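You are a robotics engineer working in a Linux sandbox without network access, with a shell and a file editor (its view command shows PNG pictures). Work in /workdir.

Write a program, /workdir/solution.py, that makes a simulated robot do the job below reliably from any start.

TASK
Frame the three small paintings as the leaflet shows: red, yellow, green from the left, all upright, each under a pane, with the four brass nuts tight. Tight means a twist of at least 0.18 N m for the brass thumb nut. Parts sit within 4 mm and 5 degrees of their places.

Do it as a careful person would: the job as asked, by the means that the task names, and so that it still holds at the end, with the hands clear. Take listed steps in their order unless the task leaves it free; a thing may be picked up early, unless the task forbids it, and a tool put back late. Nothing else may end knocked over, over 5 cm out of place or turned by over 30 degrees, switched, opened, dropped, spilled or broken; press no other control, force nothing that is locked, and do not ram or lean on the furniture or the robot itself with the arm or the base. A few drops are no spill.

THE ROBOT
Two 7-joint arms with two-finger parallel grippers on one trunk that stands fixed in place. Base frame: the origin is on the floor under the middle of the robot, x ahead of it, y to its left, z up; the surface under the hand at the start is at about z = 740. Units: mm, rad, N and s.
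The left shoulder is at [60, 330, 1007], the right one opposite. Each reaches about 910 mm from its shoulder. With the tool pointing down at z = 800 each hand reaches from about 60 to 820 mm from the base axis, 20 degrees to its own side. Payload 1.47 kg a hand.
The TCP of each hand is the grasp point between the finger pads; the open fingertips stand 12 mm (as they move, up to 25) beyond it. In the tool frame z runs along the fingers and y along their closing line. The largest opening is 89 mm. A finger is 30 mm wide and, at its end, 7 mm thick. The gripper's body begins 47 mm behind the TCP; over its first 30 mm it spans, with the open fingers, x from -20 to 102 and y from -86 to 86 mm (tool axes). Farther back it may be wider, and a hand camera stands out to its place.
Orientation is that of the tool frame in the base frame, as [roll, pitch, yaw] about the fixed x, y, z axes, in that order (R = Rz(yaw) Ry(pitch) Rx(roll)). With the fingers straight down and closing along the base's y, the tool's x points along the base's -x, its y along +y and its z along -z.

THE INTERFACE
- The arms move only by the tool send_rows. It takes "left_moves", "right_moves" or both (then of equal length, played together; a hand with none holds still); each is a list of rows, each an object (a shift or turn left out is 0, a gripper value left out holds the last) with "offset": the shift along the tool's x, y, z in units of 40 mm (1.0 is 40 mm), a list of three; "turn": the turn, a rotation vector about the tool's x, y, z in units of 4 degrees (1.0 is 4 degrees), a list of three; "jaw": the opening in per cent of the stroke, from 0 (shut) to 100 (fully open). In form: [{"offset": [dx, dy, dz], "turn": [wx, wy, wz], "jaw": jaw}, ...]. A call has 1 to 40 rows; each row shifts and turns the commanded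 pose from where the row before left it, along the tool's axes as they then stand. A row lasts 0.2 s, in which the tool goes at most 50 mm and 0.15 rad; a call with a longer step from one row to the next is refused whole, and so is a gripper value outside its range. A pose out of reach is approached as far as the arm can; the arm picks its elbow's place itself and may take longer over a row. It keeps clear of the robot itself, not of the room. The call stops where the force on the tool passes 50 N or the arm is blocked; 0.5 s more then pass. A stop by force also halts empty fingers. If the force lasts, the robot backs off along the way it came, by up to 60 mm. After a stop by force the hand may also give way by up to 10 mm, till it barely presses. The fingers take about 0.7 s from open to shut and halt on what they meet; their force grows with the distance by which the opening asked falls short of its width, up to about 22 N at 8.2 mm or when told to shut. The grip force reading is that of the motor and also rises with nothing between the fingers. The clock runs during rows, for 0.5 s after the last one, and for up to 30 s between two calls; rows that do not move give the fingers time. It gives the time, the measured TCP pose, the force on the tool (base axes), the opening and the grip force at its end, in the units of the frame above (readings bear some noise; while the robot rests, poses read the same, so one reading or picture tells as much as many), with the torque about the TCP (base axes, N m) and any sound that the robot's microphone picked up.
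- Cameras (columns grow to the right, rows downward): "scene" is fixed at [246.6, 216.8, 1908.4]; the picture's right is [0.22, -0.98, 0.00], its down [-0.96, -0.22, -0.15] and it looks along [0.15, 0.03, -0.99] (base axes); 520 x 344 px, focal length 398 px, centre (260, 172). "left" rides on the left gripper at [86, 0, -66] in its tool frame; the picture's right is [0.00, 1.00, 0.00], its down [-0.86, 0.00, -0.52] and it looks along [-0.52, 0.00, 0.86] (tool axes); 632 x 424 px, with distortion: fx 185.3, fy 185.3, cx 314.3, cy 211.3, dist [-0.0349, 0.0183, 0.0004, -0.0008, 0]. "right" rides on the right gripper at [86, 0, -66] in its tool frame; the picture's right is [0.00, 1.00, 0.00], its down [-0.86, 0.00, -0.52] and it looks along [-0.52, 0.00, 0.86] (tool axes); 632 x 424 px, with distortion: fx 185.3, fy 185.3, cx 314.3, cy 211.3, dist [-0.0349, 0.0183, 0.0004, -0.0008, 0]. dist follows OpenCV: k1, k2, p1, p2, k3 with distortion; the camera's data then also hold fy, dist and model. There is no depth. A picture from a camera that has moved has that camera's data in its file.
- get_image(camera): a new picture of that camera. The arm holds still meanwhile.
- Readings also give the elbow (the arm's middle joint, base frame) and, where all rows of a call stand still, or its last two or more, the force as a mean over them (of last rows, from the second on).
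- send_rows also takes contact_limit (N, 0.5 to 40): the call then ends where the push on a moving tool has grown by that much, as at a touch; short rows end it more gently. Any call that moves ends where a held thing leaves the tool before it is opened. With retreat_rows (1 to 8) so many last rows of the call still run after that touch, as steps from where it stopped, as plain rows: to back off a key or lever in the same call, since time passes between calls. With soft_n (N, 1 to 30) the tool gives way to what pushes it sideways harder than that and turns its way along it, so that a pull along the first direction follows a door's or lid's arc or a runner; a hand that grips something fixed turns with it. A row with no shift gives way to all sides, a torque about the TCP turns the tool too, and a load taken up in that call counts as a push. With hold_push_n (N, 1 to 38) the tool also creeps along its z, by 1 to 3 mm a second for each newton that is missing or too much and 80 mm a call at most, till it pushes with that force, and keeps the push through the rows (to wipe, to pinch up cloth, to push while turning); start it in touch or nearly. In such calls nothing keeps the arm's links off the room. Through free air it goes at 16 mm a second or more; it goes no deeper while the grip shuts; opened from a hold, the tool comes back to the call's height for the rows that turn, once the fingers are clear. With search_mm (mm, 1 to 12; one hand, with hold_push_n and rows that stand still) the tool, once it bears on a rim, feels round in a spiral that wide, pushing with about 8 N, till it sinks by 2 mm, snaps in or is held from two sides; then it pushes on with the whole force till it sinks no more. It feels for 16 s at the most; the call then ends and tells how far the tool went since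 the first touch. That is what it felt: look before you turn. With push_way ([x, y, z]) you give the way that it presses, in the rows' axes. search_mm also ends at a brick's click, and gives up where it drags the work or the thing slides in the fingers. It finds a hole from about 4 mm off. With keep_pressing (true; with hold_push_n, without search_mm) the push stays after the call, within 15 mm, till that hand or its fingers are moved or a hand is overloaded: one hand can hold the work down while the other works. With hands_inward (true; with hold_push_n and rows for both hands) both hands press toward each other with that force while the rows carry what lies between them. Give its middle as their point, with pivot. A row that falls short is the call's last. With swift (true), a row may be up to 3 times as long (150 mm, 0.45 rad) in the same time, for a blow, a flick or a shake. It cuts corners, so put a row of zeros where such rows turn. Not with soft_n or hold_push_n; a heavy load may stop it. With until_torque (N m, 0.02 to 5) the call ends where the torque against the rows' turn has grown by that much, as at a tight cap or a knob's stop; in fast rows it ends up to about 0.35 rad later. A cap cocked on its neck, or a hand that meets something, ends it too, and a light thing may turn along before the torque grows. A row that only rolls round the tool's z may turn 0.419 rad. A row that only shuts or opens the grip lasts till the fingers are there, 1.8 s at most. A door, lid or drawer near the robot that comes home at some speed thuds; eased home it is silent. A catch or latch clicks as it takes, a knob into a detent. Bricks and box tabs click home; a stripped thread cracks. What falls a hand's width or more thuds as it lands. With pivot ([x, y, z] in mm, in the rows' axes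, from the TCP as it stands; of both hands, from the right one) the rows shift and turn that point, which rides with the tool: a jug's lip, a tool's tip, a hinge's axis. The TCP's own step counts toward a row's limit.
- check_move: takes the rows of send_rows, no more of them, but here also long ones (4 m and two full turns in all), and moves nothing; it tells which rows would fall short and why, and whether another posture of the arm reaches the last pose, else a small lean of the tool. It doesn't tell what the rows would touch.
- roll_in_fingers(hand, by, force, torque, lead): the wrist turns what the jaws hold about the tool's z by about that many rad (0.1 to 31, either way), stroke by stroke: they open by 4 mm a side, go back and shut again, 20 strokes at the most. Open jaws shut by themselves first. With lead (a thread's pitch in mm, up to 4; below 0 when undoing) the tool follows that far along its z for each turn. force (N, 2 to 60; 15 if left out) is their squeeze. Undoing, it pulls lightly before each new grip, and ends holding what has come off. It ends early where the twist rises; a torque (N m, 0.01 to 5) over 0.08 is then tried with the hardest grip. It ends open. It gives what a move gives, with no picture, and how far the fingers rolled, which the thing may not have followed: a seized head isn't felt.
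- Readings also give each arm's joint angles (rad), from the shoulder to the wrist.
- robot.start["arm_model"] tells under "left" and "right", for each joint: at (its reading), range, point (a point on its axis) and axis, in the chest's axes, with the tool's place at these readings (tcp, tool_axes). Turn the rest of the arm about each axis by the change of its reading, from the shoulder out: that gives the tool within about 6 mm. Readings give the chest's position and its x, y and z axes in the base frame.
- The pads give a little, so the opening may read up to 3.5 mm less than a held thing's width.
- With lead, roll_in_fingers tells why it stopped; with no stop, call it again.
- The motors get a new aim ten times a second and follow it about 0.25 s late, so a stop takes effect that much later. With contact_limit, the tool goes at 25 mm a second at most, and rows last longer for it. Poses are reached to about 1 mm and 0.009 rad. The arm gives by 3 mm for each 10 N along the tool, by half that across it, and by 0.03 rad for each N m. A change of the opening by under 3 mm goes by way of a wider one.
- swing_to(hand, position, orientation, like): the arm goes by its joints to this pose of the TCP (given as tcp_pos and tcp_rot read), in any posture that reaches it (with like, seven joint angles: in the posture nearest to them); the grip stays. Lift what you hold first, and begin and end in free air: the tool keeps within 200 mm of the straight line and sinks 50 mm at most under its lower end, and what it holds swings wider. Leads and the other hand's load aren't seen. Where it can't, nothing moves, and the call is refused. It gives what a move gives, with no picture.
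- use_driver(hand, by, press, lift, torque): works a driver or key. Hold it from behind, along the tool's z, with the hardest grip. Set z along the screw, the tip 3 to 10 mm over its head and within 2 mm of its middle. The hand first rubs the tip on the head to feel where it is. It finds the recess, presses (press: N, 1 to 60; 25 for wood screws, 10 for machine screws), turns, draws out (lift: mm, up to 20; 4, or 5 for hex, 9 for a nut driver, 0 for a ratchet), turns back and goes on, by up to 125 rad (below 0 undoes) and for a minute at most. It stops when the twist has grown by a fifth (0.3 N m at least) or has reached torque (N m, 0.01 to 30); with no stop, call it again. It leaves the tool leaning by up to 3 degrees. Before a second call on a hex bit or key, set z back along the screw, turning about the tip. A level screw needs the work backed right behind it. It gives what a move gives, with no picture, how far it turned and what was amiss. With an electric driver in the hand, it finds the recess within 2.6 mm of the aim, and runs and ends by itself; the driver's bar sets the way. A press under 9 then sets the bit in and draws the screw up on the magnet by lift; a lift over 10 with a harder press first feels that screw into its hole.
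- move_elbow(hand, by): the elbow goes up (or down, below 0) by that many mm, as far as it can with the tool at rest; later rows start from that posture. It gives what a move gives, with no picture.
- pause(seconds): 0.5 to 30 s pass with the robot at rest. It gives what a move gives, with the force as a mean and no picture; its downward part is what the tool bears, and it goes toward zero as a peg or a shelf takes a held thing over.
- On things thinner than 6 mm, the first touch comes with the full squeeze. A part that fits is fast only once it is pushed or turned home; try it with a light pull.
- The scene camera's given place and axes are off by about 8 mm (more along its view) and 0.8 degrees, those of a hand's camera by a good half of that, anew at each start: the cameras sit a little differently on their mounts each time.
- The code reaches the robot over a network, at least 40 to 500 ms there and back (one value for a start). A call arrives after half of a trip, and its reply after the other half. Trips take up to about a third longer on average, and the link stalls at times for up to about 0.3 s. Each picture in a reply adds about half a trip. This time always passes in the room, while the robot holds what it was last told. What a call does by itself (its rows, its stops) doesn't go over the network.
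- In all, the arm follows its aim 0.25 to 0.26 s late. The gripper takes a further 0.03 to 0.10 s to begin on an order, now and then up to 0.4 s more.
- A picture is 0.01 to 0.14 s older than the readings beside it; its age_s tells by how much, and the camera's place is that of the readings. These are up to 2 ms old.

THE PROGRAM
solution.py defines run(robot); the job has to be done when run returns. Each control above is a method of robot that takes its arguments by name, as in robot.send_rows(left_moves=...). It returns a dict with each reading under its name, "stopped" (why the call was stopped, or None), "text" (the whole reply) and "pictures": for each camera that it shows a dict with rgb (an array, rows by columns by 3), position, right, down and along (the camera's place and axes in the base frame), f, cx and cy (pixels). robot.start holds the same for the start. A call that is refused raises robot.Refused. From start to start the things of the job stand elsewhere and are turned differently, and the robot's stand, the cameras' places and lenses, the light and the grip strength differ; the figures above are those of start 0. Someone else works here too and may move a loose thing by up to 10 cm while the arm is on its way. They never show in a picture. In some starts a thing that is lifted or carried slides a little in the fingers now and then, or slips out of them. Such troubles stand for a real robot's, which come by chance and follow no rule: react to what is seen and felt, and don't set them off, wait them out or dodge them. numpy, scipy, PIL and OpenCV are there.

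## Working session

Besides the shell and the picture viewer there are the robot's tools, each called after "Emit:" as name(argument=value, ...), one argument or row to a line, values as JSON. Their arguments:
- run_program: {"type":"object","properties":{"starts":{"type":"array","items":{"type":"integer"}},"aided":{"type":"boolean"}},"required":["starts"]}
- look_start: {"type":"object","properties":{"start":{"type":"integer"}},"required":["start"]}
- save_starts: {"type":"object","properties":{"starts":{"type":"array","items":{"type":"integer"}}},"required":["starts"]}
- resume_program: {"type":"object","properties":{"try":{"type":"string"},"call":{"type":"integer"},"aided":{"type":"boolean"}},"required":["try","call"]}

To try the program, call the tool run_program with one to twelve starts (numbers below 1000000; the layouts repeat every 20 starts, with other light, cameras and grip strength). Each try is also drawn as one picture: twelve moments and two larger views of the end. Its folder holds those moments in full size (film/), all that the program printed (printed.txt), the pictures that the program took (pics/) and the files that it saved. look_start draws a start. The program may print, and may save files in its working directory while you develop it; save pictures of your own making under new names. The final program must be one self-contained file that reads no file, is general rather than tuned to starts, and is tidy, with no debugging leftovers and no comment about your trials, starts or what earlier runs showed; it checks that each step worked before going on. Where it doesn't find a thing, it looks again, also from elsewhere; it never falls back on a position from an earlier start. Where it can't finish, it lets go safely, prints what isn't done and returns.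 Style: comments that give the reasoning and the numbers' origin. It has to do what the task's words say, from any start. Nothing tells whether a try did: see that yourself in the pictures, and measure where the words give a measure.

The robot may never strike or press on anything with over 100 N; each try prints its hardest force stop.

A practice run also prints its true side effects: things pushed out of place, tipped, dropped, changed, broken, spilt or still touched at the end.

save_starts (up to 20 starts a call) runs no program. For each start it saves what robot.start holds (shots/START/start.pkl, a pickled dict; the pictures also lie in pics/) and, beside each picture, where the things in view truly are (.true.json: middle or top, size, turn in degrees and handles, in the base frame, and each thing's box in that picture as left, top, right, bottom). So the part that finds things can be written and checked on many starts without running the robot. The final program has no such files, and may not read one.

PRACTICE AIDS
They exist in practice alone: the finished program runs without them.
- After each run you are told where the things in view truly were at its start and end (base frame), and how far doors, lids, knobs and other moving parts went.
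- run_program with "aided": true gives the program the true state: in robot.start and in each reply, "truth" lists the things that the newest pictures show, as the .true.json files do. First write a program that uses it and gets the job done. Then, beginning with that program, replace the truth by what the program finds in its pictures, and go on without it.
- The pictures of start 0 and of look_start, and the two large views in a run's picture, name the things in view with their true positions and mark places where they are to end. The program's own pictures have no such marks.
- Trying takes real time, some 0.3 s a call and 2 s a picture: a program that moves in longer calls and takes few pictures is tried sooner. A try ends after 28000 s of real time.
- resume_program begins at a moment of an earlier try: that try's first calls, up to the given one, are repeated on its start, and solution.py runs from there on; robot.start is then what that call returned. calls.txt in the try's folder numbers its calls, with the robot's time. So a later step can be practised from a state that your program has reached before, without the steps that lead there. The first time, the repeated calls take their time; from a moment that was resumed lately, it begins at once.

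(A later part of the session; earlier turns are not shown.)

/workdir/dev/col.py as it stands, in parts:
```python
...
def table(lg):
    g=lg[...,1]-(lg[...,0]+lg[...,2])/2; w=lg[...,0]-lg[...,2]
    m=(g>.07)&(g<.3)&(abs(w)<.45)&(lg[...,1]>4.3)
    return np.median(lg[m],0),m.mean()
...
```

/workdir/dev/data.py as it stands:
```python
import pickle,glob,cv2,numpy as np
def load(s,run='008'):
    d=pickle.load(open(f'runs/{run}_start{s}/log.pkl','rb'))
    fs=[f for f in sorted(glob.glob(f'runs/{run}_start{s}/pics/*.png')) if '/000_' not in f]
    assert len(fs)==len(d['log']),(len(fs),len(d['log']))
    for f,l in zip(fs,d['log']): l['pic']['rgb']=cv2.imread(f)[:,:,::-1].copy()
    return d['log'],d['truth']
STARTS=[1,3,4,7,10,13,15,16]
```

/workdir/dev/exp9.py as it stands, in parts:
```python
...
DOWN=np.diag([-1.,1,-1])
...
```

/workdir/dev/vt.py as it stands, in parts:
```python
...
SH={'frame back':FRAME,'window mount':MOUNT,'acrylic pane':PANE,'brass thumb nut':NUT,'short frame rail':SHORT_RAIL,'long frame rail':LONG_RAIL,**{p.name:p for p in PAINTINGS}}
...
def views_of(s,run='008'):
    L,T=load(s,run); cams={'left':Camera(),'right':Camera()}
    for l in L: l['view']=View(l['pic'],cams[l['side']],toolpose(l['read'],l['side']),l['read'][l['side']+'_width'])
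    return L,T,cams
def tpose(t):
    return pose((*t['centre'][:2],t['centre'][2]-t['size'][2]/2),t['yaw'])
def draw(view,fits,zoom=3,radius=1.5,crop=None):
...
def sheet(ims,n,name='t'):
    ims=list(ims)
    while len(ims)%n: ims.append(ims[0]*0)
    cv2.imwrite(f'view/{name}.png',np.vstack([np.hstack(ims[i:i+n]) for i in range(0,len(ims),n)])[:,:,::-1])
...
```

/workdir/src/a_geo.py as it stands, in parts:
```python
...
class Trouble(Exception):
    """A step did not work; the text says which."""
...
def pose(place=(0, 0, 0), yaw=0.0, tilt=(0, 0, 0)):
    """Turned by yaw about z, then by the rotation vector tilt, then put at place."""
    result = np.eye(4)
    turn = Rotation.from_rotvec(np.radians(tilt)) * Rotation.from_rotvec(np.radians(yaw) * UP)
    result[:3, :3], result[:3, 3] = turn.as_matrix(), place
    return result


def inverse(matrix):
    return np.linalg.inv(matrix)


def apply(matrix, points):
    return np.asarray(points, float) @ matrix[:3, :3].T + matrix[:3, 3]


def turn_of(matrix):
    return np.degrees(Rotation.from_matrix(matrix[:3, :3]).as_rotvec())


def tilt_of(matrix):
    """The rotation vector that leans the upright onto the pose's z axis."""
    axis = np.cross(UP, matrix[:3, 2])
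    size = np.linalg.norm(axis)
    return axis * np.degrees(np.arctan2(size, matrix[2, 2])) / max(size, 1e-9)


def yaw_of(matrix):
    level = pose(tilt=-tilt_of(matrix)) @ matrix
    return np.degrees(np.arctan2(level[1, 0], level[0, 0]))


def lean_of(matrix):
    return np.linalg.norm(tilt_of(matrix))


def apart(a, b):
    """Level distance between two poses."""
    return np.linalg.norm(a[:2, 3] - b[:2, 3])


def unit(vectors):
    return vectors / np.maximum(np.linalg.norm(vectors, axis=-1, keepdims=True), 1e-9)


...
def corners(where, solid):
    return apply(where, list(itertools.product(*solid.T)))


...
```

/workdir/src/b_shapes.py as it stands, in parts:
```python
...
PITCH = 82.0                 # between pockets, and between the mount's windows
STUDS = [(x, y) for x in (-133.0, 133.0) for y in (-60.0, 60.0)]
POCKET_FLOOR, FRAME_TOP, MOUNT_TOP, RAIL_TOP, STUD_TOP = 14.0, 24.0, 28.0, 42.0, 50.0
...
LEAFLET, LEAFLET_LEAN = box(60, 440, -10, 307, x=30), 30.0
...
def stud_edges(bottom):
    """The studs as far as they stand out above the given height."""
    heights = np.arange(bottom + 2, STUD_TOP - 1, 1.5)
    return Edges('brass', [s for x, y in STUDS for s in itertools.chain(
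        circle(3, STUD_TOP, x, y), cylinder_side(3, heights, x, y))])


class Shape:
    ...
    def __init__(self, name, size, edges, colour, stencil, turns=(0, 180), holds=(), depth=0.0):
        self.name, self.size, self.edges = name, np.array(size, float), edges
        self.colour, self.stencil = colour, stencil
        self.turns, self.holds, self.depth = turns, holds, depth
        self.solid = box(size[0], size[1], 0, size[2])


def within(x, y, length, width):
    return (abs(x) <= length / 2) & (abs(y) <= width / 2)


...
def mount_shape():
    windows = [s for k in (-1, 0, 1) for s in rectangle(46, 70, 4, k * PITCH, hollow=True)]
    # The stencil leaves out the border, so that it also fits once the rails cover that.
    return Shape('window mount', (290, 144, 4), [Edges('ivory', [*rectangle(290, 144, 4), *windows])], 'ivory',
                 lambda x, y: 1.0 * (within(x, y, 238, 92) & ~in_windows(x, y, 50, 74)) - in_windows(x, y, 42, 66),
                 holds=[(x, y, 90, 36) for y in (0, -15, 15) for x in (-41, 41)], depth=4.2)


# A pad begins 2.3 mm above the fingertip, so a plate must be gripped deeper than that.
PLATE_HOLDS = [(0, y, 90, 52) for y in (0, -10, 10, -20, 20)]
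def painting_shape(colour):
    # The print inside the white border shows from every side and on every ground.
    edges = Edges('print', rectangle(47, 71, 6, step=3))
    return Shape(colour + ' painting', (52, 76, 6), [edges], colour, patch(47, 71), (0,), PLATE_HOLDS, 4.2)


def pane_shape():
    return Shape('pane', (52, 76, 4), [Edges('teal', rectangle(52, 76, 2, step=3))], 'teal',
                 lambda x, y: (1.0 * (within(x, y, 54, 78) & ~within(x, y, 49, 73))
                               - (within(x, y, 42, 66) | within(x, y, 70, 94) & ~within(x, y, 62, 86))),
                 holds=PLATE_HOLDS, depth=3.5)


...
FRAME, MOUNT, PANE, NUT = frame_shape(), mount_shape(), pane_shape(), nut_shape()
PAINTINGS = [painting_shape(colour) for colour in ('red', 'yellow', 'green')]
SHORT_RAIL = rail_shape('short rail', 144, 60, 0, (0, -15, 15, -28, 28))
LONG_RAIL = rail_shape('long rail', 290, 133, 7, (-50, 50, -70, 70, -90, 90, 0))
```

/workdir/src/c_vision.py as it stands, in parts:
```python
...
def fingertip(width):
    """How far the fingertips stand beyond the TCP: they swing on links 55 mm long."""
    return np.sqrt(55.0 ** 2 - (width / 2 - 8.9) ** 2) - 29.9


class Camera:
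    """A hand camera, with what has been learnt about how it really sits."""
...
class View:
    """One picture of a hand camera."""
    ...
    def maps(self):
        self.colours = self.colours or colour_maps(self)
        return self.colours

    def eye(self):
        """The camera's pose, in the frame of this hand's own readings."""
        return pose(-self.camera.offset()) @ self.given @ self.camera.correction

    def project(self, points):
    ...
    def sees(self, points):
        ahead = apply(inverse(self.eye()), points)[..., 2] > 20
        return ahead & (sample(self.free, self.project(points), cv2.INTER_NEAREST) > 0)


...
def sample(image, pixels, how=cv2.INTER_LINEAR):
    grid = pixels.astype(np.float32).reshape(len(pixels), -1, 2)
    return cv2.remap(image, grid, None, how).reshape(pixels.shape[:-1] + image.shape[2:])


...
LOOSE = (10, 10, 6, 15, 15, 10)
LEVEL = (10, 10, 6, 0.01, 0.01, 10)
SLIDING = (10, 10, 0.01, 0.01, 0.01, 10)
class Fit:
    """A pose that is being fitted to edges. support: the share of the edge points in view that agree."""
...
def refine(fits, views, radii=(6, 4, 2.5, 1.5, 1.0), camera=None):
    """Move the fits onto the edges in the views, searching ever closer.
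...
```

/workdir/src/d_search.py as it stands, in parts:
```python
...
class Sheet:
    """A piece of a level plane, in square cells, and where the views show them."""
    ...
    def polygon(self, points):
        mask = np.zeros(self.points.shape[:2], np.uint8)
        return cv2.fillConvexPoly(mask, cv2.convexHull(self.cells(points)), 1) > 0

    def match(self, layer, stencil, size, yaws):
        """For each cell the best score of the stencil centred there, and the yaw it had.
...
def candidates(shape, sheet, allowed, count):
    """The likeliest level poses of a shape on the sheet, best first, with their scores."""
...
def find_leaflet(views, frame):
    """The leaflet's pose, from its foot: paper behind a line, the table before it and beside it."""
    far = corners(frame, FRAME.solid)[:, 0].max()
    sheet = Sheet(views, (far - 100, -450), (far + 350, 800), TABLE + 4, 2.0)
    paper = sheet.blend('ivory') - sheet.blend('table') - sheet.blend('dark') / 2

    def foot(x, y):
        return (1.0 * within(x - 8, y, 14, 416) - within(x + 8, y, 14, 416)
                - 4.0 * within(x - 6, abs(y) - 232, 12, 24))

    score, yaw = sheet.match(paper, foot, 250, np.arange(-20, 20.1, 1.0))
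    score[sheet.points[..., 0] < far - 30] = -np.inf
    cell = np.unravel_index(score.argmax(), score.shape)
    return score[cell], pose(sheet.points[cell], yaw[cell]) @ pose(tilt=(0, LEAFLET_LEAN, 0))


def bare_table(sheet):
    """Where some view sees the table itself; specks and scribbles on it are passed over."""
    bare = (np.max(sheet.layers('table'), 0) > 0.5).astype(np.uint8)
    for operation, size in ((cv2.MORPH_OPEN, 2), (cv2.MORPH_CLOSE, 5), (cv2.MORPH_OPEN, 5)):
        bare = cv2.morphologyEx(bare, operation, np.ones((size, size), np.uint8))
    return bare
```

```bash
cd /workdir && cat > src/e_hand.py <<'EOF'
# ---------------------------------------------------------------------------
# One arm
# ---------------------------------------------------------------------------

STROKE = 88.7
SAFE = TABLE + 70            # nothing on the table is higher than a nut resting on a stud (63)
WRIST_BACK = 247.0           # from the TCP to the wrist's bending joint, by the arm's model
REACH = 636.0                # upper arm and forearm are 647 together; the rest is kept to correct with
WRIST_RANGE = 140.0          # the last joint ends at 175, and the elbow's swing takes up to 30 of that


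def tool_pose(place, yaw, tilt=(0, 0, 0)):
    """The tool pointing down; at yaw 0 its camera is towards -x, at 180 towards +x."""
    return pose(place, yaw, tilt) @ DOWN


def finger_points(width):
    """Points on the outside of both fingers and their links, in the tool's axes."""
    tip = fingertip(width)
    return np.array([(x, side * (width / 2 + y), tip - back) for side in (-1, 1) for x in (-15, 0, 15)
                     for y, back in ((0, 0), (7, 0), (11, 15), (22, 33), (42, 60))])


# The camera's housing and the gripper's body.
BODY_POINTS = np.array([(x, side * y, z) for side in (-1, 1)
                        for x, y, z in ((104, 24, -47), (104, 24, -90), (45, 70, -90), (-40, 70, -90))])


class Hand:
    """Every move is worked out from the measured pose, so the arm's errors do not add up."""

    def __init__(self, robot, side):
        self.robot, self.side, self.reply = robot, side, robot.start
        self.outward = 1 if side == 'left' else -1
        self.shoulder = np.array(robot.start['chest position']) + (60, 330 * self.outward, 0)
        self.camera = Camera()
        self.part = None         # what it holds ...
        self.held = None         # ... that part's pose in the tool's axes ...
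        self.grip_width = None   # ... and the opening that it was gripped with

    def read(self, name):
        return self.reply[f'{self.side}_{name}']

    def tool(self):
        tool = pose(self.read('tcp_pos'))
        tool[:3, :3] = Rotation.from_euler('xyz', self.read('tcp_rot')).as_matrix()
        return tool

    def bearing(self, tool):
        x, y, _ = apply(tool, (0, 0, -WRIST_BACK)) - self.shoulder
        return np.degrees(np.arctan2(y, x))

    def wrist(self, tool):
        """About how far the last joint is from the middle of its range at this pose."""
        return (yaw_of(tool @ DOWN) - self.bearing(tool)) % 360 - 180

    def stretch(self, tool):
        """How far the forearm's end must be from the shoulder; it lies 76 mm beside the tool's axis."""
        way = apply(tool, (0, 0, -WRIST_BACK)) - self.shoulder
        along = way @ tool[:3, 2]
        return np.hypot(np.linalg.norm(way - along * tool[:3, 2]) - 76, along)

    def within_reach(self, tool):
        """The same pose, drawn towards the shoulder as far as it takes."""
        inward = unit((self.shoulder - tool[:3, 3]) * (1, 1, 0))
        for _ in range(200):
            if self.stretch(tool) <= REACH:
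                break
            tool = pose(4 * inward) @ tool
        return tool

    def outline(self):
        """Points on the gripper and on what it holds, in the tool's axes."""
        points = [finger_points(self.read('width')), BODY_POINTS]
        if self.part:
            points.append(corners(self.held, self.part.shape.solid))
        return np.vstack(points)

    def line(self, start, goal, step=45.0, unwound=None):
        """Poses from start to goal, a row apart. The yaw goes the way that the last joint can."""
        yaws = [self.bearing(tool) + 180 + self.wrist(tool) for tool in (start, goal)]
        if unwound is not None:
            yaws[0] += 360 * np.round((unwound - self.wrist(start)) / 360)
        ends = np.array([np.r_[tool[:3, 3], yaw, tilt_of(tool @ DOWN)] for tool, yaw in zip((start, goal), yaws)])
        way = ends[1] - ends[0]
        count = int(max(np.linalg.norm(way[:3]) / step, (abs(way[3]) + np.linalg.norm(way[4:])) / 8)) + 1
        return [tool_pose(at[:3], at[3], at[4:]) for at in np.linspace(*ends, count + 1)[1:]]

    def last_joint(self):
        return self.outward * np.degrees(self.read('joint angles')[6])

    def send(self, rows, **options):
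        """Play rows; tells whether they were stopped."""
        for first in range(0, len(rows), 40):
            self.reply = self.robot.send_rows(**{self.side + '_moves': rows[first:first + 40]}, **options)
            if self.reply['stopped']:
                break
        stopped = self.reply['stopped']
        if self.part and ('left the tool' in (stopped or '') or self.read('width') < self.grip_width - 4):
            part, self.part = self.part, None
            part.pose = self.tool() @ self.held
            part.pose = pose((*part.pose[:2, 3], TABLE + 8), yaw_of(part.pose))
            raise Trouble(f'the {part.shape.name} slipped out of the {self.side} hand')
        return stopped

    def follow(self, path, opening=None, rest=2):
        """Go through poses in free air. The arm creeps on for a while, hence the rows of rest."""
        rows, last = [], self.tool()
        for tool in path:
            step = inverse(last) @ tool
            rows.append({'offset': (step[:3, 3] / 40).tolist(), 'turn': (turn_of(step) / 4).tolist()})
            last = tool
        if opening is not None:
            rows[0]['jaw'] = min(100.0, 100 * opening / STROKE)
        if self.send(rows + [{}] * rest):
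            raise Trouble(f'the {self.side} hand met something on its way')

    def go(self, goal, step=45.0, rest=2):
        self.follow(self.line(self.tool(), goal, step), rest=rest)

    def rise(self, by):
        self.go(pose(by * UP) @ self.tool(), step=15.0, rest=0)

    def align(self, goal, points, tolerance, tries=8):
        """Correct until none of the points (tool axes) is farther than tolerance from where it should be.

        Each move ends with a new error of its own, so only part of what is left is corrected.
        """
        for attempt in range(tries):
            tool = self.tool()
            miss = np.linalg.norm(apply(goal, points) - apply(tool, points), axis=1).max()
            if miss < tolerance * (1 + attempt / tries):
                return
            error, gain = inverse(tool) @ goal, 0.9 if miss > 2.5 else 0.65
            self.follow([tool @ pose(gain * error[:3, 3], tilt=gain * turn_of(error))], rest=1)

    def feel(self, way, force):
        """Move by way (base axes) until the push has grown by force; gives how much of it was left."""
        start, length = self.tool(), np.linalg.norm(way)
        count = int(length / (1.5 if length < 12 else 3.0)) + 1
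        self.send([{'offset': (start[:3, :3].T @ way / count / 40).tolist()}] * count, contact_limit=force)
        return length - (self.tool()[:3, 3] - start[:3, 3]) @ way / length

    def jaw(self, opening):
        self.send([{'jaw': min(100.0, 100 * opening / STROKE)}])

    def release(self):
        """Open a little: the fingers are still beside the part, and maybe beside others."""
        part, self.part = self.part, None
        part.pose = self.tool() @ self.held
        self.jaw(self.grip_width + 12)

    def tips(self):
        """The height of the lowest fingertip."""
        return apply(self.tool(), finger_points(self.read('width')))[:, 2].min()

    def view(self):
        picture = self.robot.get_image(camera=self.side)['pictures'][self.side]
        return View(picture, self.camera, self.tool(), self.read('width'))
EOF
cat > src/f_room.py <<'EOF'
# ---------------------------------------------------------------------------
# What is known of the table, and plans that fit into it
# ---------------------------------------------------------------------------

AREA = (180, -640), (960, 900)       # the part of the room that the hands can reach, and a little more


class Part:
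    def __init__(self, shape, where):
        self.shape, self.pose = shape, where


class Seat:
    """Where a part belongs, in the frame's axes.

    entry   the height of the part's underside at which it first meets a rim or a stud
    lean_to   the way in which it may be pushed for its neighbours to have room
    """

    def __init__(self, shape, place, yaw, entry, lean_to=(0, 0, 0)):
        self.shape, self.pose, self.entry, self.lean_to = shape, pose(place, yaw), entry, np.array(lean_to)

    def goals(self, frame):
        return [frame @ self.pose @ pose(yaw=turn) for turn in self.shape.turns]

    def holds(self, frame, where):
        """Is a part at this pose in the seat? The play allows about 2 mm at the corners."""
        mine = corners(where, self.shape.solid)
        return any(np.all(abs(corners(goal, self.shape.solid) - mine) < (3.5, 3.5, 2.5)) for goal in self.goals(frame))


# The leaflet's steps. Seen with the paintings upright, the frame's x runs to the right.
STEPS = [
    [Seat(shape, (k * PITCH, 0, POCKET_FLOOR), 0, FRAME_TOP) for k, shape in zip((-1, 0, 1), PAINTINGS)],
    [Seat(PANE, (k * PITCH, 0, POCKET_FLOOR + 6), 0, FRAME_TOP) for k in (-1, 0, 1)],
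    [Seat(MOUNT, (0, 0, FRAME_TOP), 0, STUD_TOP)],
    [Seat(SHORT_RAIL, (k * 133, 0, MOUNT_TOP), 90, STUD_TOP, (k, 0, 0)) for k in (-1, 1)],
    [Seat(LONG_RAIL, (0, k * 60, MOUNT_TOP), 0, STUD_TOP - 7, (0, k, 0)) for k in (-1, 1)],
    [Seat(NUT, (x, y, RAIL_TOP), 0, STUD_TOP) for x, y in STUDS],
]


class Grip:
    """A way to hold a shape: the tool's pose in the part's axes."""

    def __init__(self, shape, rank, flip, lean):
        x, y, yaw, self.width = shape.holds[rank]
        self.lean = lean
        self.tool = (pose((x, y, shape.size[2] - shape.depth), yaw + flip) @ pose(tilt=(0, lean, 0))
                     @ tool_pose(fingertip(self.width) * UP, 0))
        # A long rail's end shows in the picture only if it is the near one and lies under the camera.
        unseen_end = shape is LONG_RAIL and x * self.tool[0, 0] <= 0
        self.cost = 0.3 * np.hypot(x, y) / 10 + abs(lean) / 4 + 3 * unseen_end


def grips_of(shape):
    # A thin plate may be fetched with the tool leaning, which reaches 4 mm farther for each degree.
    leans = (0, -10, 10, -20, 20) if shape.holds is PLATE_HOLDS else (0,)
    return [Grip(shape, *way) for way in itertools.product(range(len(shape.holds)), (0, 180), leans)]


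class Move:
    """One hand takes a part to a goal: its seat, or (seat None) a place to be picked up from again."""

    def __init__(self, cost, hand=None, grip=None, goal=None, seat=None):
        self.cost, self.hand, self.grip, self.goal, self.seat = cost, hand, grip, goal, seat


def cheapest(moves):
    return min(moves, key=lambda move: move.cost, default=Move(np.inf))


def clearance(points, where, solid):
    local = apply(inverse(where), points)
    return np.linalg.norm(np.maximum(np.maximum(solid[0] - local, local - solid[1]), 0), axis=1).min()


class Room:
    def __init__(self, hands):
        self.hands = hands
        self.frame = self.leaflet = None
        self.loose = []          # parts that were seen lying about
        self.filled = []         # seats that have their part
        self.rests = []          # level places that a part was taken from
        self.sheet = self.bare = self.rim = None     # the table from above, its free cells, its outline

    def has(self, shape):
        return any(seat.shape is shape for seat in self.filled)

    def frame_solids(self):
        top = max([FRAME_TOP] + [seat.pose[2, 3] + seat.shape.size[2] for seat in self.filled])
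        return [box(290, 144, 0, top)] + [box(6, 6, 0, STUD_TOP, x, y) for x, y in STUDS]

    def clear_of_furniture(self, points):
        """Clear of the leaflet, and of the robot's stand with the feet of the arms?"""
        if self.leaflet is not None and clearance(points, self.leaflet, LEAFLET + [[-10, 0, 0], [0, 0, 0]]) == 0:
            return False
        return points[:, 0].min() > 135

    def pose_cost(self, hand, tool, width):
        """Infinite if the hand cannot work at this pose; above zero near its limits."""
        stretch = max(hand.stretch(tool), hand.stretch(pose(50 * UP) @ tool))
        wrist = abs(hand.wrist(tool)) + lean_of(tool @ DOWN) * 0.7
        if stretch > REACH or wrist > WRIST_RANGE:
            return np.inf
        if not self.clear_of_furniture(apply(tool, np.vstack([finger_points(width + 14), BODY_POINTS]))):
            return np.inf
        return max(0, stretch - REACH + 12) / 6 + max(0, wrist - 100) / 20

    def grip_cost(self, hand, part, where, grip):
        """The same for gripping a part at `where`, with the room that the fingers have there."""
        tool = where @ grip.tool
        cost = grip.cost + self.pose_cost(hand, tool, grip.width)
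        if np.isinf(cost):
            return cost
        points = apply(tool, np.vstack([finger_points(grip.width + 14), BODY_POINTS]))
        others = [(other.pose, other.shape.solid) for other in self.loose if other is not part]
        others += [(self.frame, solid) for solid in self.frame_solids()]
        gap = min(clearance(points, *other) for other in others)
        return cost + max(0, 6 - gap) * 1.5 + max(0, TABLE - points[:, 2].min())

    def seat_cost(self, hand, goal, grip, shape):
        """The same for putting a part into its seat; a nut is turned there in strokes of 140 degrees."""
        tool = goal @ grip.tool
        if shape is not NUT:
            return np.inf if grip.lean else self.pose_cost(hand, tool, grip.width)
        sweep = [self.pose_cost(hand, tool @ pose(yaw=turn), grip.width) for turn in range(0, 141, 20)]
        return max(sweep) if hand.wrist(tool) > 0 else np.inf

    def seat_costs(self, seat, frame):
        """For each hand and grip the best way to seat the part."""
        return [cheapest(Move(self.seat_cost(hand, goal, grip, seat.shape), hand, grip, goal, seat)
                         for goal in seat.goals(frame))
                for hand in self.hands for grip in grips_of(seat.shape)]

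    def moves_from(self, part, where, endings):
        for end in endings:
            if np.isfinite(end.cost):
                yield Move(end.cost + self.grip_cost(end.hand, part, where, end.grip),
                           end.hand, end.grip, end.goal, end.seat)

    def direct(self, part, seat):
        return cheapest(self.moves_from(part, part.pose, self.seat_costs(seat, self.frame)))

    def free_cells(self, but=None):
        free = self.bare.copy()
        for where, solid in [(part.pose, part.shape.solid) for part in self.loose if part is not but]:
            free[self.sheet.polygon(corners(where, solid + [[-6], [6]]))] = 0
        return free

    def resting_places(self, part, keep_free):
        """Level poses at which the part can be put down, the nearest to both arms first."""
        free = self.free_cells(but=part)
        free[self.sheet.polygon(corners(self.frame, FRAME.solid + [[-12], [12]]))] = 0
        if keep_free is not None:
            free[self.sheet.polygon(keep_free)] = 0
        length, width, _ = part.shape.size
        # The fingers need 16 mm on the two sides that they hold; elsewhere 6 will do.
        length, width = (length + 32, width + 12) if part.shape.holds[0][2] else (length + 12, width + 32)
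        places = []
        for yaw in range(0, 180, 30):
            score, _ = self.sheet.match(free.astype(np.float32), lambda x, y: 1.0 * within(x, y, length, width),
                                        np.hypot(length, width) / 2, [yaw])
            # The middle of a free patch is safer than its edge, so the patches are thinned first.
            fits = (score > 0.999).astype(np.uint8)
            depth = cv2.distanceTransform(fits, cv2.DIST_L2, 3)
            fits = (depth > 0) & (depth >= np.minimum(cv2.dilate(depth, np.ones((9, 9), np.uint8)), 4))
            _, first = np.unique(self.sheet.points[fits] // 24, axis=0, return_index=True)
            places += [pose(point, yaw) for point in self.sheet.points[fits][first]]
        if keep_free is None:
            places += [rest.pose for rest in self.rests if np.array_equal(rest.shape.size[:2], part.shape.size[:2])
                       and all(apart(rest.pose, other.pose) > 70 for other in self.loose)]
        middle = pose((470, 0, 0))
        return sorted(places, key=lambda where: apart(where, middle) + 0.3 * apart(where, part.pose))

    def by_way_of_table(self, part, seat, starts=None, keep_free=None):
        """The best move to a resting place from which the part can then be seated.

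        starts limits the hands and grips, as for a part that is already held.
        """
        starts = starts or [Move(self.grip_cost(hand, part, part.pose, grip), hand, grip)
                            for hand in self.hands for grip in grips_of(part.shape)]
        starts = sorted((move for move in starts if np.isfinite(move.cost)), key=lambda move: move.cost)[:8]
        endings = self.seat_costs(seat, self.frame) if seat else []
        found = []
        for place in self.resting_places(part, keep_free):
            for where in (place, place @ pose(yaw=180)):
                move = cheapest(Move(start.cost + self.grip_cost(start.hand, part, where, start.grip),
                                     start.hand, start.grip, where) for start in starts)
                if seat and np.isfinite(move.cost):
                    move.cost += cheapest(self.moves_from(part, where, endings)).cost
                if np.isfinite(move.cost):
                    found.append(move)
            if len(found) > 24:
                break
        return cheapest(found)

    def plan(self, part, seat):
        move = self.direct(part, seat)
        if move.cost > 12:
            detour = self.by_way_of_table(part, seat)
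            detour.cost += 12
            move = cheapest([move, detour])
        return move

    def workable(self, frame):
        """Can every empty seat be reached if the frame lies there? The nuts' are the hardest."""
        seats = [seat for step in STEPS[::-1] for seat in step if seat not in self.filled]
        return all(np.isfinite(cheapest(self.seat_costs(seat, frame)).cost) for seat in seats)

    def frame_shift(self):
        """The shortest slide of the frame over the bare table that makes it workable.

        Gives the shift, the corners of the ground that it sweeps, and the loose parts in the way.
        """
        free = self.bare.copy()
        # Beside a part the table was hidden from the cameras for some 15 mm.
        for where, solid in [(part.pose, part.shape.solid) for part in self.loose] + [(self.frame, FRAME.solid)]:
            free[self.sheet.polygon(corners(where, solid + [[-16], [16]]))] = 1
        # It may overhang the table's edge by a little.
        free[self.sheet.polygon(widened(self.rim, 25)) & ~self.sheet.polygon(widened(self.rim, -8))] = 1
        options = []
        for shift in itertools.product(range(-130, 41, 10), range(-100, 101, 10), [0]):
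            solid = FRAME.solid + [[-5], [5]]
            swept = np.vstack([corners(self.frame, solid), corners(pose(shift) @ self.frame, solid)])
            cells = self.sheet.polygon(swept)
            if np.count_nonzero(cells & (free == 0)) < 12:
                blocking = [part for part in self.loose
                            if (cells & self.sheet.polygon(corners(part.pose, part.shape.solid))).any()]
                options.append((np.linalg.norm(shift) + 80 * len(blocking), np.array(shift, float), swept, blocking))
        for _, shift, swept, blocking in sorted(options, key=lambda option: option[0]):
            # 5 mm short of the aim must do too, for the frame gives a little in the fingers.
            if shift.any() and self.workable(pose(shift - 5 * unit(shift)) @ self.frame):
                return shift, swept, blocking
        raise Trouble('there is no place for the frame at which the hands reach all of it')


def widened(outline, by):
    """A convex outline with its corners moved out along both axes."""
    return outline + by * np.sign(outline - (outline.min(0) + outline.max(0)) / 2)
EOF
python - <<'EOF'
p='/workdir/src/c_vision.py'; s=open(p).read()
s=s.replace("- 29.9","- 29.3")
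open(p,'w').write(s)
p='/workdir/src/b_shapes.py'; s=open(p).read()
s=s.replace("for x in (-41, 41)], depth=4.2)","for x in (-41, 41)], depth=4.8)")
s=s.replace("PLATE_HOLDS, 4.2)","PLATE_HOLDS, 4.4)").replace("depth=3.5)","depth=4.2)")
s=s.replace("A pad begins 2.3 mm","A pad begins 3 mm")
open(p,'w').write(s)
EOF
```

```text
(no output)
```

```bash
cd /workdir && cat > src/g_scout.py <<'EOF'
# ---------------------------------------------------------------------------
# Going about and looking
# ---------------------------------------------------------------------------

def measure(shape, views, guess, screens):
    """The pose of a part near a rough one. Rails and nuts may lie aslant on a tray's rim."""
    tilts = [(0, 0, 0)]
    if shape.colour in ('wood', 'brass'):
        tilts += [(-20, 0, 0), (20, 0, 0)] + [(0, -20, 0), (0, 20, 0)] * (shape is NUT)
    middle, best = pose(shape.size[2] / 2 * UP), None
    for rise, tilt in itertools.product((0, -7, 7), tilts):
        start = pose(rise * UP) @ guess @ middle @ pose(tilt=tilt) @ inverse(middle)
        fit = refine([Fit(shape.edges, start, LOOSE, screens)], views, (9, 6, 4, 2.5, 1.5, 1.0))
        if best is None or fit.support > best.support:
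            best = fit
        if best.support > 0.88:
            break
    return best


def stood_upright(where, views):
    """The painting's pose with its y towards the top: on the middle line the pale bloom is at the top."""
    top = np.array([(x, y, 6) for x in np.linspace(-6, 6, 9) for y in np.linspace(12, 30, 13)])
    paleness = 0.0
    for view in views:
        points = apply(where, top), apply(where, top * (1, -1, 1))
        seen = view.sees(points[0]) & view.sees(points[1])
        above, below = (sample(view.image, view.project(half))[:, 2] for half in points)
        paleness += (above - below)[seen].sum()
    return where if paleness > 0 else where @ pose(yaw=180)


class Scout:
    """Moves the hands over the table and keeps the Room up to date."""

    def __init__(self, robot):
        self.robot = robot
        self.hands = self.left, self.right = Hand(robot, 'left'), Hand(robot, 'right')
        self.room = Room(self.hands)

    # -- getting about --

    def travel(self, hand, goal, opening=None):
        """Up to a safe height, across, and down to the goal; if need be by a way nearer to the robot."""
        outline = np.vstack([hand.outline(), finger_points(opening or hand.read('width'))])

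        def lack(tool):
            return max(0.0, SAFE - apply(tool, outline)[:, 2].min())

        def raised(tool):
            return pose(lack(tool) * UP) @ tool

        def drawn_back(tool, by):
            return pose((-np.clip(tool[0, 3] - 380, 0, by), 0, 0)) @ tool

        if lack(hand.tool()) > 4:
            hand.rise(lack(hand.tool()))
        start, end, routes = hand.tool(), raised(goal), []
        for by in (0, 40, 80, 130, 190, 260):
            stations = [drawn_back(start, by), drawn_back(end, by), end] if by else [end]
            path = hand.line(start, stations[0], unwound=hand.last_joint())
            for a, b in zip(stations, stations[1:]):
                path += hand.line(a, b)
            path = [raised(tool) for tool in path]
            routes.append((sum(not self.room.clear_of_furniture(apply(tool, outline)) for tool in path), by, path))
            if routes[-1][0] == 0:
                break
        hand.follow(min(routes)[2], opening, rest=0 if lack(goal) else 2)
        if lack(goal):
            # A long move can end 5 mm off, so the way down is a move of its own.
            hand.go(goal, step=25.0)

    def park(self, hand):
        place = tool_pose((330, 560 * hand.outward, 980), 180)
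        if apart(hand.tool(), place) > 30:
            self.travel(hand, place, None if hand.part else STROKE)

    def use(self, hand):
        """Only one arm is over the work at a time."""
        self.park(self.right if hand is self.left else self.left)
        return hand

    def nearest_hand(self, where):
        return min(self.hands, key=lambda hand: np.linalg.norm(where[:3, 3] - hand.shoulder))

    def look(self, hand, tool):
        """A picture from as near to this pose as the arm's reach and the leaflet allow."""
        outline = hand.outline() if hand.part else np.vstack([finger_points(STROKE), BODY_POINTS])
        tool = hand.within_reach(pose(max(0.0, SAFE - apply(tool, outline)[:, 2].min()) * UP) @ tool)
        way = (tool[:3, 3] - hand.shoulder) * (1, 1, 0)
        tool = pose(unit(way) * max(0.0, 190 - np.linalg.norm(way))) @ tool      # the elbow bends no further
        while tool[0, 3] > 400 and not self.room.clear_of_furniture(apply(tool, outline)):
            tool = pose((-10, 0, 0)) @ tool
        excess = hand.wrist(tool) - np.clip(hand.wrist(tool), -WRIST_RANGE, WRIST_RANGE)
        self.travel(hand, tool @ pose(yaw=excess), None if hand.part else STROKE)
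        return hand.view()

    def look_from_both_sides(self, hand, shape, where, tool=None):
        """Two pictures 110 mm apart, from just high enough to show all of the part."""
        top = apply(where, shape.size[2] * UP)
        if tool is None:
            tool = min((tool_pose(top, yaw_of(where) + shape.view_yaw + flip) for flip in (0, 180)),
                       key=lambda tool: abs(hand.wrist(tool)))
        tool = tool_pose(top, yaw_of(tool @ DOWN))
        ahead = apply(inverse(tool), corners(where, shape.solid))[:, 0].max() * 0.45 - 45
        sides = [tool @ pose((ahead, side, -65 - 0.22 * shape.size.max())) for side in (-55, 55)]
        return [self.look(hand, side) for side in sorted(sides, key=lambda side: apart(side, hand.tool()))]

    # -- the first look round --

    def survey(self):
        """Four pictures from high up show the whole table. Then the frame serves to check both cameras."""
        views = [self.look(self.right, tool_pose((480, -330, 1005), 270)),
                 self.look(self.left, tool_pose((480, 560, 1005), 90)),
                 self.look(self.right, tool_pose((480, 20, 1005), 270))]
        views.append(self.look(self.use(self.left), tool_pose((480, 200, 1005), 90)))
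        self.map_table(views)
        sheet = Sheet(views, *AREA, TABLE + FRAME_TOP, 3.0)
        self.room.frame = next(candidates(FRAME, sheet, self.allowed(FRAME, sheet), 1))[1]
        self.room.leaflet = find_leaflet(views, self.room.frame)
        first_place = self.room.frame
        self.calibrate(self.left, LEVEL)
        # Both arms read true to well under a millimetre, so the second may lean on the first one's result.
        self.calibrate(self.use(self.right), (0.7, 0.7, 0.1, 0.01, 0.01, 0.2))
        self.map_table(views)
        self.room.leaflet = find_leaflet(views, first_place)
        # Long before short and paintings before nuts: the one could pass for the other. Panes come later.
        for shape, count in [(p, 1) for p in PAINTINGS] + [(MOUNT, 1), (LONG_RAIL, 2), (SHORT_RAIL, 2), (NUT, 4)]:
            sheet = Sheet(views, *AREA, TABLE + 17, 2.0 if shape is NUT else 3.0, self.room.leaflet)
            self.room.loose += [Part(shape, where) for _, where in candidates(shape, sheet, self.allowed(shape, sheet), count)]

    def map_table(self, views):
        room = self.room
        room.sheet = Sheet(views, *AREA, TABLE, 2.0)
        room.bare = bare_table(room.sheet)
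        count, labels, stats, _ = cv2.connectedComponentsWithStats(room.bare)
        large = np.isin(labels, [k for k in range(1, count) if stats[k, cv2.CC_STAT_AREA] > 1500])
        if not large.any():
            raise Trouble('the table is not to be seen')
        room.rim = cv2.convexHull(room.sheet.points[large][:, :2].astype(np.float32))[:, 0]

    def allowed(self, shape, sheet, but=None):
        """Where to search for a shape: on the table, and not where something else is known to be."""
        room = self.room
        mask = sheet.polygon(widened(room.rim, 20))
        taken = [(part.pose, part.shape) for part in room.loose if part.shape is not shape]
        taken += [(room.frame @ seat.pose, seat.shape) for seat in room.filled
                  if shape is PANE or seat.shape.colour == shape.colour and shape is not MOUNT]
        for where, other in taken:
            mask &= ~sheet.polygon(corners(where, other.solid + [[-2], [2]]))
        return mask

    def calibrate(self, hand, belief):
        """Find how the camera sits on the hand, from pictures of the frame with the hand turned four ways."""
        for _ in range(3):
            centre = apply(self.room.frame, FRAME_TOP * UP)
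            bearing = hand.bearing(tool_pose(centre, 0))
            inward = pose(yaw=bearing)[:3, :3] @ (0, -25, 0)
            ways = [(90, (0, 0, 0)), (150, inward), (210, (0, -25, 0)), (270, (0, 0, 0))]
            ways.sort(key=lambda way: way[0] * -np.sign(hand.last_joint()))
            views = [self.look(hand, tool_pose(centre, bearing + yaw, tilt) @ pose((-20, 0, -110))) for yaw, tilt in ways]
            hand.camera.correction = np.eye(4)
            fit = refine([Fit(FRAME.edges, self.room.frame, belief)], views, (12, 8, 6, 4, 2.5, 1.5, 1, 1), hand.camera)
            # Each picture must agree by itself, or the frame was moved in between.
            if all(support(FRAME.edges, fit.pose, view) > 0.45 for view in views) and fit.support > 0.6:
                self.room.frame = fit.pose
                return
            hand.camera.correction = np.eye(4)
            self.search_frame(hand)
            belief = (10, 10, belief[2], 0.01, 0.01, 10)
        raise Trouble('the frame back is not to be found')

    # -- the frame --

    def track_frame(self, views, screens=()):
        """Fit the frame anew near where it was; tells whether it is there."""
        room = self.room
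        if not room.has(MOUNT):
            fit = refine([Fit(FRAME.edges, room.frame, SLIDING, screens)], views)
        else:
            # The mount hides the frame now, and has play on it: it shows roughly where to look for the studs.
            seated = pose(FRAME_TOP * UP)
            screens = list(screens) + [(room.frame @ seat.pose, seat.shape.solid)
                                       for seat in room.filled if seat.entry > FRAME_TOP and seat.shape is not MOUNT]
            fit = refine([Fit(MOUNT.edges, room.frame @ seated, SLIDING, screens)], views)
            rough = fit.pose @ inverse(seated)
            if abs(corners(rough, FRAME.solid) - corners(room.frame, FRAME.solid)).max() < 2:
                rough = room.frame
            bottom = RAIL_TOP if room.has(SHORT_RAIL) else MOUNT_TOP
            screens = [screen for screen in screens if screen[1][1, 0] < 20 or screen[0][2, 3] > TABLE + STUD_TOP]
            fit.pose = refine([Fit([stud_edges(bottom)], rough, (0.7, 0.7, 0.01, 0.01, 0.01, 0.2), screens)],
                              views, (2.5, 1.5, 1.0)).pose
        there = fit.support > 0.5 and fit.count > 25
        if there:
            room.frame = fit.pose
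        return there

    def search_frame(self, hand):
        """Find the frame roughly after it has been moved, looking from higher up and round about."""
        room = self.room
        shape, height = (MOUNT, MOUNT_TOP) if room.has(MOUNT) else (FRAME, FRAME_TOP)
        for aside in (0, 150, -150, 300, -300):
            centre = apply(room.frame, height * UP) + (0, aside, 0)
            view = self.look(hand, tool_pose(centre, 180) @ pose((-20, 0, -220)))
            sheet = Sheet([view], centre - 330, centre + 330, centre[2], 3.0, room.leaflet)
            score, where = next(candidates(shape, sheet, sheet.polygon(widened(room.rim, 20)), 1))
            if score > 0.6:
                yaw = yaw_of(room.frame) + (yaw_of(where) - yaw_of(room.frame) + 90) % 180 - 90
                room.frame = pose((*where[:2, 3], room.frame[2, 3]), yaw)
                return
        raise Trouble('the frame back is not to be found')

    def locate_frame(self, hand):
        for _ in range(3):
            if self.track_frame(self.look_from_both_sides(hand, FRAME, self.room.frame)):
                return
            self.search_frame(hand)
        raise Trouble('the frame back is not to be found')

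    # -- loose parts --

    def inspect(self, hand, part, tool=None):
        """Measure a part from close by; tells whether it is there, or near there."""
        shape, room = part.shape, self.room
        for _ in range(3):
            views = self.look_from_both_sides(hand, shape, part.pose, tool)
            top, span = apply(part.pose, shape.size[2] * UP), shape.size.max() / 2 + 130
            sheet = Sheet(views, top - span, top + span, top[2], 1.5 if span < 200 else 2.5, room.leaflet)
            guesses = [where for score, where in candidates(shape, sheet, self.allowed(shape, sheet), 4) if score > 0.25]
            guesses.sort(key=lambda where: apart(where, part.pose))
            screens = [(other.pose, other.shape.solid) for other in room.loose if other.shape.size[2] > 10 and other.shape is not shape]
            fits = (measure(shape, views, where, screens) for where in [part.pose] + guesses[:2])
            fit = next((fit for fit in fits if fit.support > shape.least and fit.count > 30
                        and -3 < corners(fit.pose, shape.solid)[:, 2].min() - TABLE < 60), None)
            if fit is None and not guesses:
                return False
            moved = apart(fit.pose if fit else guesses[0], part.pose)
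            part.pose = fit.pose if fit else guesses[0]
            if fit and moved < 25:
                if shape in PAINTINGS:
                    part.pose = stood_upright(part.pose, views)
                room.loose = [other for other in room.loose
                              if other is part or other.shape is not shape or apart(other.pose, part.pose) > 20]
                return True
            tool = None
        return False

    def search(self, shape, near):
        """Look over the table, beginning at `near`, until a loose part of this shape is found."""
        room, tried = self.room, []
        spots = [pose((x, y, TABLE + 17)) for x in (400, 620) for y in range(-420, 721, 190)]
        for spot in [pose((*near[:2, 3], TABLE + 17))] + sorted(spots, key=lambda spot: apart(spot, near)):
            hand = self.use(self.nearest_hand(spot))
            view = self.look(hand, tool_pose(spot[:3, 3], 180) @ pose((0, 0, -120 - shape.size.max() / 3)))
            sheet = Sheet([view], spot[:3, 3] - 300, spot[:3, 3] + 300, spot[2, 3], 2.0, room.leaflet)
            for score, where in candidates(shape, sheet, self.allowed(shape, sheet), 3):
                if score > 0.3 and all(apart(where, other) > 25 for other in tried):
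                    tried.append(where)
                    part = Part(shape, where)
                    if self.inspect(self.use(self.nearest_hand(where)), part):
                        room.loose.append(part)
                        return
        raise Trouble(f'no {shape.name} is to be found')
EOF
python - <<'EOF'
p='/workdir/src/c_vision.py'; s=open(p).read()
s+='''

def support(edges, where, view):
    """The share of a part's edge points in one view that lie on edges."""
    return refine([Fit(edges, where, [0.01] * 6)], [view], (1.0,)).support
'''
open(p,'w').write(s)
p='/workdir/src/d_search.py'; s=open(p).read()
s=s.replace("    return score[cell], pose(sheet.points[cell], yaw[cell]) @","    return pose(sheet.points[cell], yaw[cell]) @")
open(p,'w').write(s)
p='/workdir/src/b_shapes.py'; s=open(p).read()
s=s.replace('''        self.solid = box(size[0], size[1], 0, size[2])
''','''        self.solid = box(size[0], size[1], 0, size[2])
        self.view_yaw = 0 if colour == 'wood' else 90
        self.least = 0.55
''')
open(p,'w').write(s)
EOF
cat > dev/t8.py <<'EOF'
exec(open('dev/vt.py').read())
import collections
ims=[]
for s in STARTS:
    L,T,cams=views_of(s)
    V=[l['view'] for l in L if l['side']=='left' and l['name'] in('cal','frame back')]
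    t=[t for t in T if t['name']=='frame back'][0]
    f=refine([Fit(FRAME.edges,tpose(t),LEVEL)],V,(8,6,4,2.5,1.5,1,1),cams['left'])
    V=[l['view'] for l in L if l['side']=='right' and l['name'] in('cal',)]
    refine([Fit(SH[t['name']].edges,tpose(t),(3,3,.01,.01,.01,3)) for t in T if 'painting' in t['name']],V,(8,6,4,2.5,1.5,1,1),cams['right'])
    P=[l for l in L if l['name'] in ('long frame rail','short frame rail','acrylic pane','brass thumb nut')]
    for a,b in zip(P[::2],P[1::2]):
        shp=SH[a['name']]; views=[a['view'],b['view']]; c=(a['view'].tool[:3,3]+b['view'].tool[:3,3])/2+a['view'].tool[:3,0]*(-20 if shp is LONG_RAIL else 30)
        t=min([t for t in T if t['name']==a['name']],key=lambda t:np.linalg.norm(np.array(t['centre'][:2])-c[:2]))
        top=np.array([*t['centre'][:2],757.])+[4,-5,0]; span=shp.size.max()/2+130; t0=time.time()
        sh=Sheet(views,top-span,top+span,757,1.5 if span<200 else 2.5)
        c=sorted([(apart(w,pose(top)),sc,w) for sc,w in candidates(shp,sh,1.0*np.ones(sh.points.shape[:2],bool)>0,4) if sc>.25],key=lambda c:c[0])
        if not c: print(s,shp.name,'none'); continue
        t1=time.time(); f=measure(shp,views,c[0][2],())
        e=apply(f.pose,shp.size[2]/2*UP)-t['centre']
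        print(s,shp.name[:5],'st %.2f/%d'%(c[0][1],c[0][0]),'err',e.round(1),'yaw %.1f'%(0 if shp is NUT else (yaw_of(f.pose)-t['yaw']+90)%180-90),'tilt %.0f/%d'%(lean_of(f.pose),t['tilt']),'sup %.2f n %d'%(f.support,f.count),'%.1f %.1fs'%(t1-t0,time.time()-t1))
        if f.support<.7 or abs(e).max()>2: ims.append(draw(views[0],[f],2,crop=(380,300)))
if ims: sheet(ims[:20],5)
EOF
python dev/t8.py
```

```text
1 long  st 0.86/9 err [-1.   0.4 -1.4] yaw -0.2 tilt 2/0 sup 0.82 n 242 0.7 1.9s
1 long  st 0.76/5 err [-0.5  0.8 -2.1] yaw -0.3 tilt 9/12 sup 0.72 n 213 0.8 2.0s
1 pane st 0.30/6 err [-0.4  0.3 -1.1] yaw 0.2 tilt 1/0 sup 0.65 n 79 0.5 0.4s
1 pane st 0.50/81 err [ -0.2 -86.5  -0.9] yaw 0.2 tilt 1/0 sup 0.99 n 98 0.5 0.1s
1 short st 0.77/6 err [-0.8  0.4 -1. ] yaw 0.5 tilt 3/0 sup 0.76 n 130 0.4 1.7s
1 short st 0.81/10 err [-0.2 -0.1 -1.5] yaw -0.1 tilt 3/0 sup 0.90 n 155 0.4 0.2s
1 nut st 0.48/10 err [-0.4  0.5 -0.4] yaw 0.0 tilt 4/0 sup 0.53 n 40 0.2 2.7s
1 nut st 0.49/7 err [-1.5 -0.4 -1.3] yaw 0.0 tilt 3/0 sup 0.59 n 45 0.2 2.8s
3 long  st 0.84/9 err [-0.6 -0.3 -0.9] yaw 0.5 tilt 1/0 sup 0.81 n 241 0.7 2.0s
3 long  st 0.93/3 err [-0.2 -0.5 -0.2] yaw -0.1 tilt 12/8 sup 0.89 n 263 0.7 0.4s
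3 pane st 0.29/35 err [-32.7   0.4  -0.9] yaw -0.2 tilt 1/0 sup 0.41 n 63 0.4 0.5s
3 pane st 0.49/79 err [ -0.1 -86.3  -1.4] yaw 0.3 tilt 0/0 sup 0.99 n 98 0.4 0.1s
3 short st 0.92/7 err [-0.2  1.4 -1.6] yaw 0.3 tilt 3/0 sup 0.69 n 119 0.4 1.8s
3 short st 0.98/7 err [-0.1 -0.2 -1.8] yaw -0.1 tilt 0/0 sup 0.78 n 135 0.4 1.8s
3 nut st 0.53/8 err [-1.2  0.6 -1.5] yaw 0.0 tilt 4/0 sup 0.58 n 44 0.1 2.7s
3 nut st 0.57/5 err [-0.3  1.  -0.6] yaw 0.0 tilt 4/0 sup 0.56 n 42 0.1 2.8s
4 long  st 0.71/5 err [-0.2 -0.1  0. ] yaw -0.0 tilt 3/2 sup 0.73 n 217 0.7 1.9s
4 long  st 0.86/5 err [-0.2  0.1 -0.4] yaw -0.1 tilt 1/0 sup 0.97 n 288 0.7 0.2s
4 pane st 0.29/6 err [-1.  -0.2 -1.7] yaw -0.4 tilt 1/0 sup 0.69 n 84 0.4 0.4s
4 pane st 0.25/5 err [-0.8 -0.3 -1.7] yaw -0.5 tilt 0/0 sup 0.68 n 83 0.4 0.4s
4 short st 0.80/5 err [-0.6  0.2 -2. ] yaw -0.2 tilt 3/0 sup 0.70 n 120 0.4 1.7s
4 short st 0.98/7 err [-0.2 -0.8 -2. ] yaw -0.1 tilt 1/0 sup 0.85 n 144 0.4 1.9s
4 nut st 0.90/4 err [-0.8 -0.6 -2.9] yaw 0.0 tilt 24/23 sup 0.63 n 48 0.1 2.9s
4 nut st 0.52/7 err [-0.8  0.1 -1.3] yaw 0.0 tilt 6/0 sup 0.58 n 44 0.1 2.9s
7 long  st 0.75/22 err [-0.4  0.1 -0.3] yaw -0.2 tilt 2/2 sup 0.82 n 244 0.8 2.2s
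7 long  st 0.83/5 err [-0.4  0.1  0.1] yaw -0.1 tilt 1/0 sup 0.94 n 277 0.7 0.2s
7 pane st 0.28/6 err [ 0.3 -0.2 -2.6] yaw 0.7 tilt 1/0 sup 0.63 n 77 0.4 0.5s
7 pane st 0.45/82 err [  2.6 -89.7  -3.4] yaw 0.6 tilt 1/0 sup 0.99 n 98 0.4 0.2s
7 short st 0.71/7 err [ 0.  -0.5 -2.5] yaw 0.5 tilt 1/0 sup 0.77 n 131 0.5 1.9s
7 short st 0.86/5 err [ 0.9 -1.5 -2.8] yaw 0.1 tilt 30/28 sup 0.82 n 141 0.4 1.9s
7 nut st 0.53/7 err [-0.7 -0.4 -2.5] yaw 0.0 tilt 8/0 sup 0.51 n 39 0.1 2.8s
7 nut st 0.49/7 err [ 0.  -0.1 -1.5] yaw 0.0 tilt 6/0 sup 0.54 n 41 0.1 3.1s
10 long  st 0.89/10 err [0.7 1.2 0.1] yaw -1.3 tilt 3/3 sup 0.85 n 252 0.8 2.0s
10 long  st 0.88/9 err [-1.9  2.1 -3. ] yaw -0.8 tilt 0/0 sup 0.81 n 239 0.8 2.3s
10 pane st 0.32/6 err [-1.4 -0.2 -3.6] yaw 0.2 tilt 1/0 sup 0.65 n 79 0.5 0.5s
10 pane st 0.27/6 err [-0.7  0.5 -2.3] yaw 0.2 tilt 1/0 sup 0.70 n 85 0.5 0.4s
10 short st 0.80/8 err [-1.   0.9 -1.5] yaw 0.5 tilt 7/0 sup 0.80 n 136 0.4 2.0s
10 short st 0.87/3 err [-1.   0.1 -3.1] yaw 0.1 tilt 8/7 sup 0.87 n 148 0.4 2.1s
10 nut st 0.49/8 err [-0.9  0.5 -1.4] yaw 0.0 tilt 4/0 sup 0.55 n 41 0.2 3.2s
10 nut st 0.53/7 err [-1.   0.7 -1.8] yaw 0.0 tilt 2/0 sup 0.57 n 43 0.2 3.4s
13 long  st 0.81/7 err [-0.6  0.4 -1. ] yaw 0.1 tilt 1/0 sup 0.80 n 236 0.8 2.3s
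13 long  st 0.83/5 err [-0.1 -0.2  0.1] yaw 0.2 tilt 1/2 sup 0.95 n 280 1.0 0.5s
13 pane st 0.29/6 err [-0.5  0.2 -2.2] yaw -0.2 tilt 1/0 sup 0.68 n 83 0.5 0.6s
13 pane st 0.27/6 err [-0.9  0.4 -2.5] yaw 0.2 tilt 0/0 sup 0.84 n 103 0.5 0.5s
13 short st 0.92/7 err [ 0.2  1.3 -2.5] yaw -0.3 tilt 10/9 sup 0.84 n 142 0.4 2.5s
13 short st 0.75/4 err [-0.2  1.4 -2.6] yaw 0.5 tilt 1/0 sup 0.95 n 161 0.5 0.2s
13 nut st 0.91/4 err [-0.6 -0.3 -2.9] yaw 0.0 tilt 25/23 sup 0.68 n 52 0.2 3.3s
13 nut st 0.55/7 err [-1.   0.3 -1.7] yaw 0.0 tilt 3/0 sup 0.64 n 49 0.1 3.6s
15 long  st 0.84/9 err [-0.6 -0.3 -0.7] yaw 0.5 tilt 1/0 sup 0.75 n 223 0.9 2.5s
15 long  st 0.83/9 err [-0.4 -0.7 -1.6] yaw 0.4 tilt 2/0 sup 0.62 n 168 0.9 2.2s
15 pane st 0.29/6 err [-0.8 -0.2 -1.6] yaw 0.1 tilt 0/0 sup 0.61 n 74 0.5 0.6s
15 pane st 0.27/7 err [-0.5  0.3 -1.5] yaw -0.1 tilt 2/0 sup 0.72 n 82 0.5 0.5s
15 short st 0.92/5 err [-0.   0.7 -1.2] yaw 0.0 tilt 2/0 sup 0.72 n 123 0.5 2.1s
15 short st 0.89/5 err [-0.4  0.8 -1.6] yaw -0.0 tilt 34/32 sup 0.88 n 152 0.4 0.2s
15 nut st 0.92/4 err [-0.8  0.2 -1.6] yaw 0.0 tilt 25/23 sup 0.74 n 56 0.1 3.8s
15 nut st 0.52/8 err [-0.9  0.4 -0.5] yaw 0.0 tilt 4/0 sup 0.59 n 45 0.2 3.3s
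16 long  st 0.86/5 err [-0.5  0.   0.2] yaw 0.8 tilt 1/0 sup 0.93 n 276 0.9 0.2s
16 long  st 0.88/7 err [-0.3 -0.3 -0.4] yaw 0.0 tilt 2/0 sup 0.88 n 260 1.0 2.3s
16 pane st 0.26/5 err [-0.7 -0.7 -2.3] yaw -0.1 tilt 0/0 sup 0.61 n 75 0.5 0.6s
16 pane st 0.48/81 err [  2.9 -87.5  -1.6] yaw -0.2 tilt 0/0 sup 0.99 n 98 0.4 0.2s
16 short st 0.91/7 err [-0.5  1.4 -2.5] yaw -0.1 tilt 1/0 sup 0.78 n 134 0.5 2.1s
16 short st 0.80/5 err [-0.9 -0.4 -2.1] yaw -0.1 tilt 2/0 sup 0.84 n 145 0.4 2.1s
16 nut st 0.52/8 err [-1.2  0.3 -2.2] yaw 0.0 tilt 5/0 sup 0.61 n 46 0.1 3.4s
16 nut st 0.54/7 err [-0.6  0.  -1.8] yaw 0.0 tilt 4/0 sup 0.60 n 45 0.1 3.1s
```

```bash
cd /workdir && cat > dev/t9.py <<'EOF'
exec(open('dev/vt.py').read())
ims=[]
for s in (1,7,13,15):
    L,T,cams=views_of(s)
    for l in L: l['view'].maps()
    V=[l['view'] for l in L if l['side']=='right' and l['name'] in('cal',)]
    refine([Fit(SH[t['name']].edges,tpose(t),(3,3,.01,.01,.01,3)) for t in T if 'painting' in t['name']],V,(8,6,4,2.5,1.5,1,1),cams['right'])
    P=[l for l in L if l['name'] in ('brass thumb nut',)]
    for a,b in zip(P[::2],P[1::2]):
        shp=SH[a['name']]; views=[a['view'],b['view']]; c=(a['view'].tool[:3,3]+b['view'].tool[:3,3])/2+a['view'].tool[:3,0]*(-20 if shp is LONG_RAIL else 30)
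        t=min([t for t in T if t['name']==a['name']],key=lambda t:np.linalg.norm(np.array(t['centre'][:2])-c[:2]))
        f=measure(shp,views,tpose(t),())
        for v in views: ims.append(draw(v,[f],5,crop=(300,300)))
        px=views[1].project(np.array([t['centre']]))[0].astype(int); m=views[1].maps()['brass'][px[1]-30:px[1]+30,px[0]-30:px[0]+30]
        ims.append(np.dstack([cv2.resize(m,(300,300))*255]*3).astype(np.uint8))
sheet(ims,6)
EOF
python dev/t9.py
```

```text
(no output)
```

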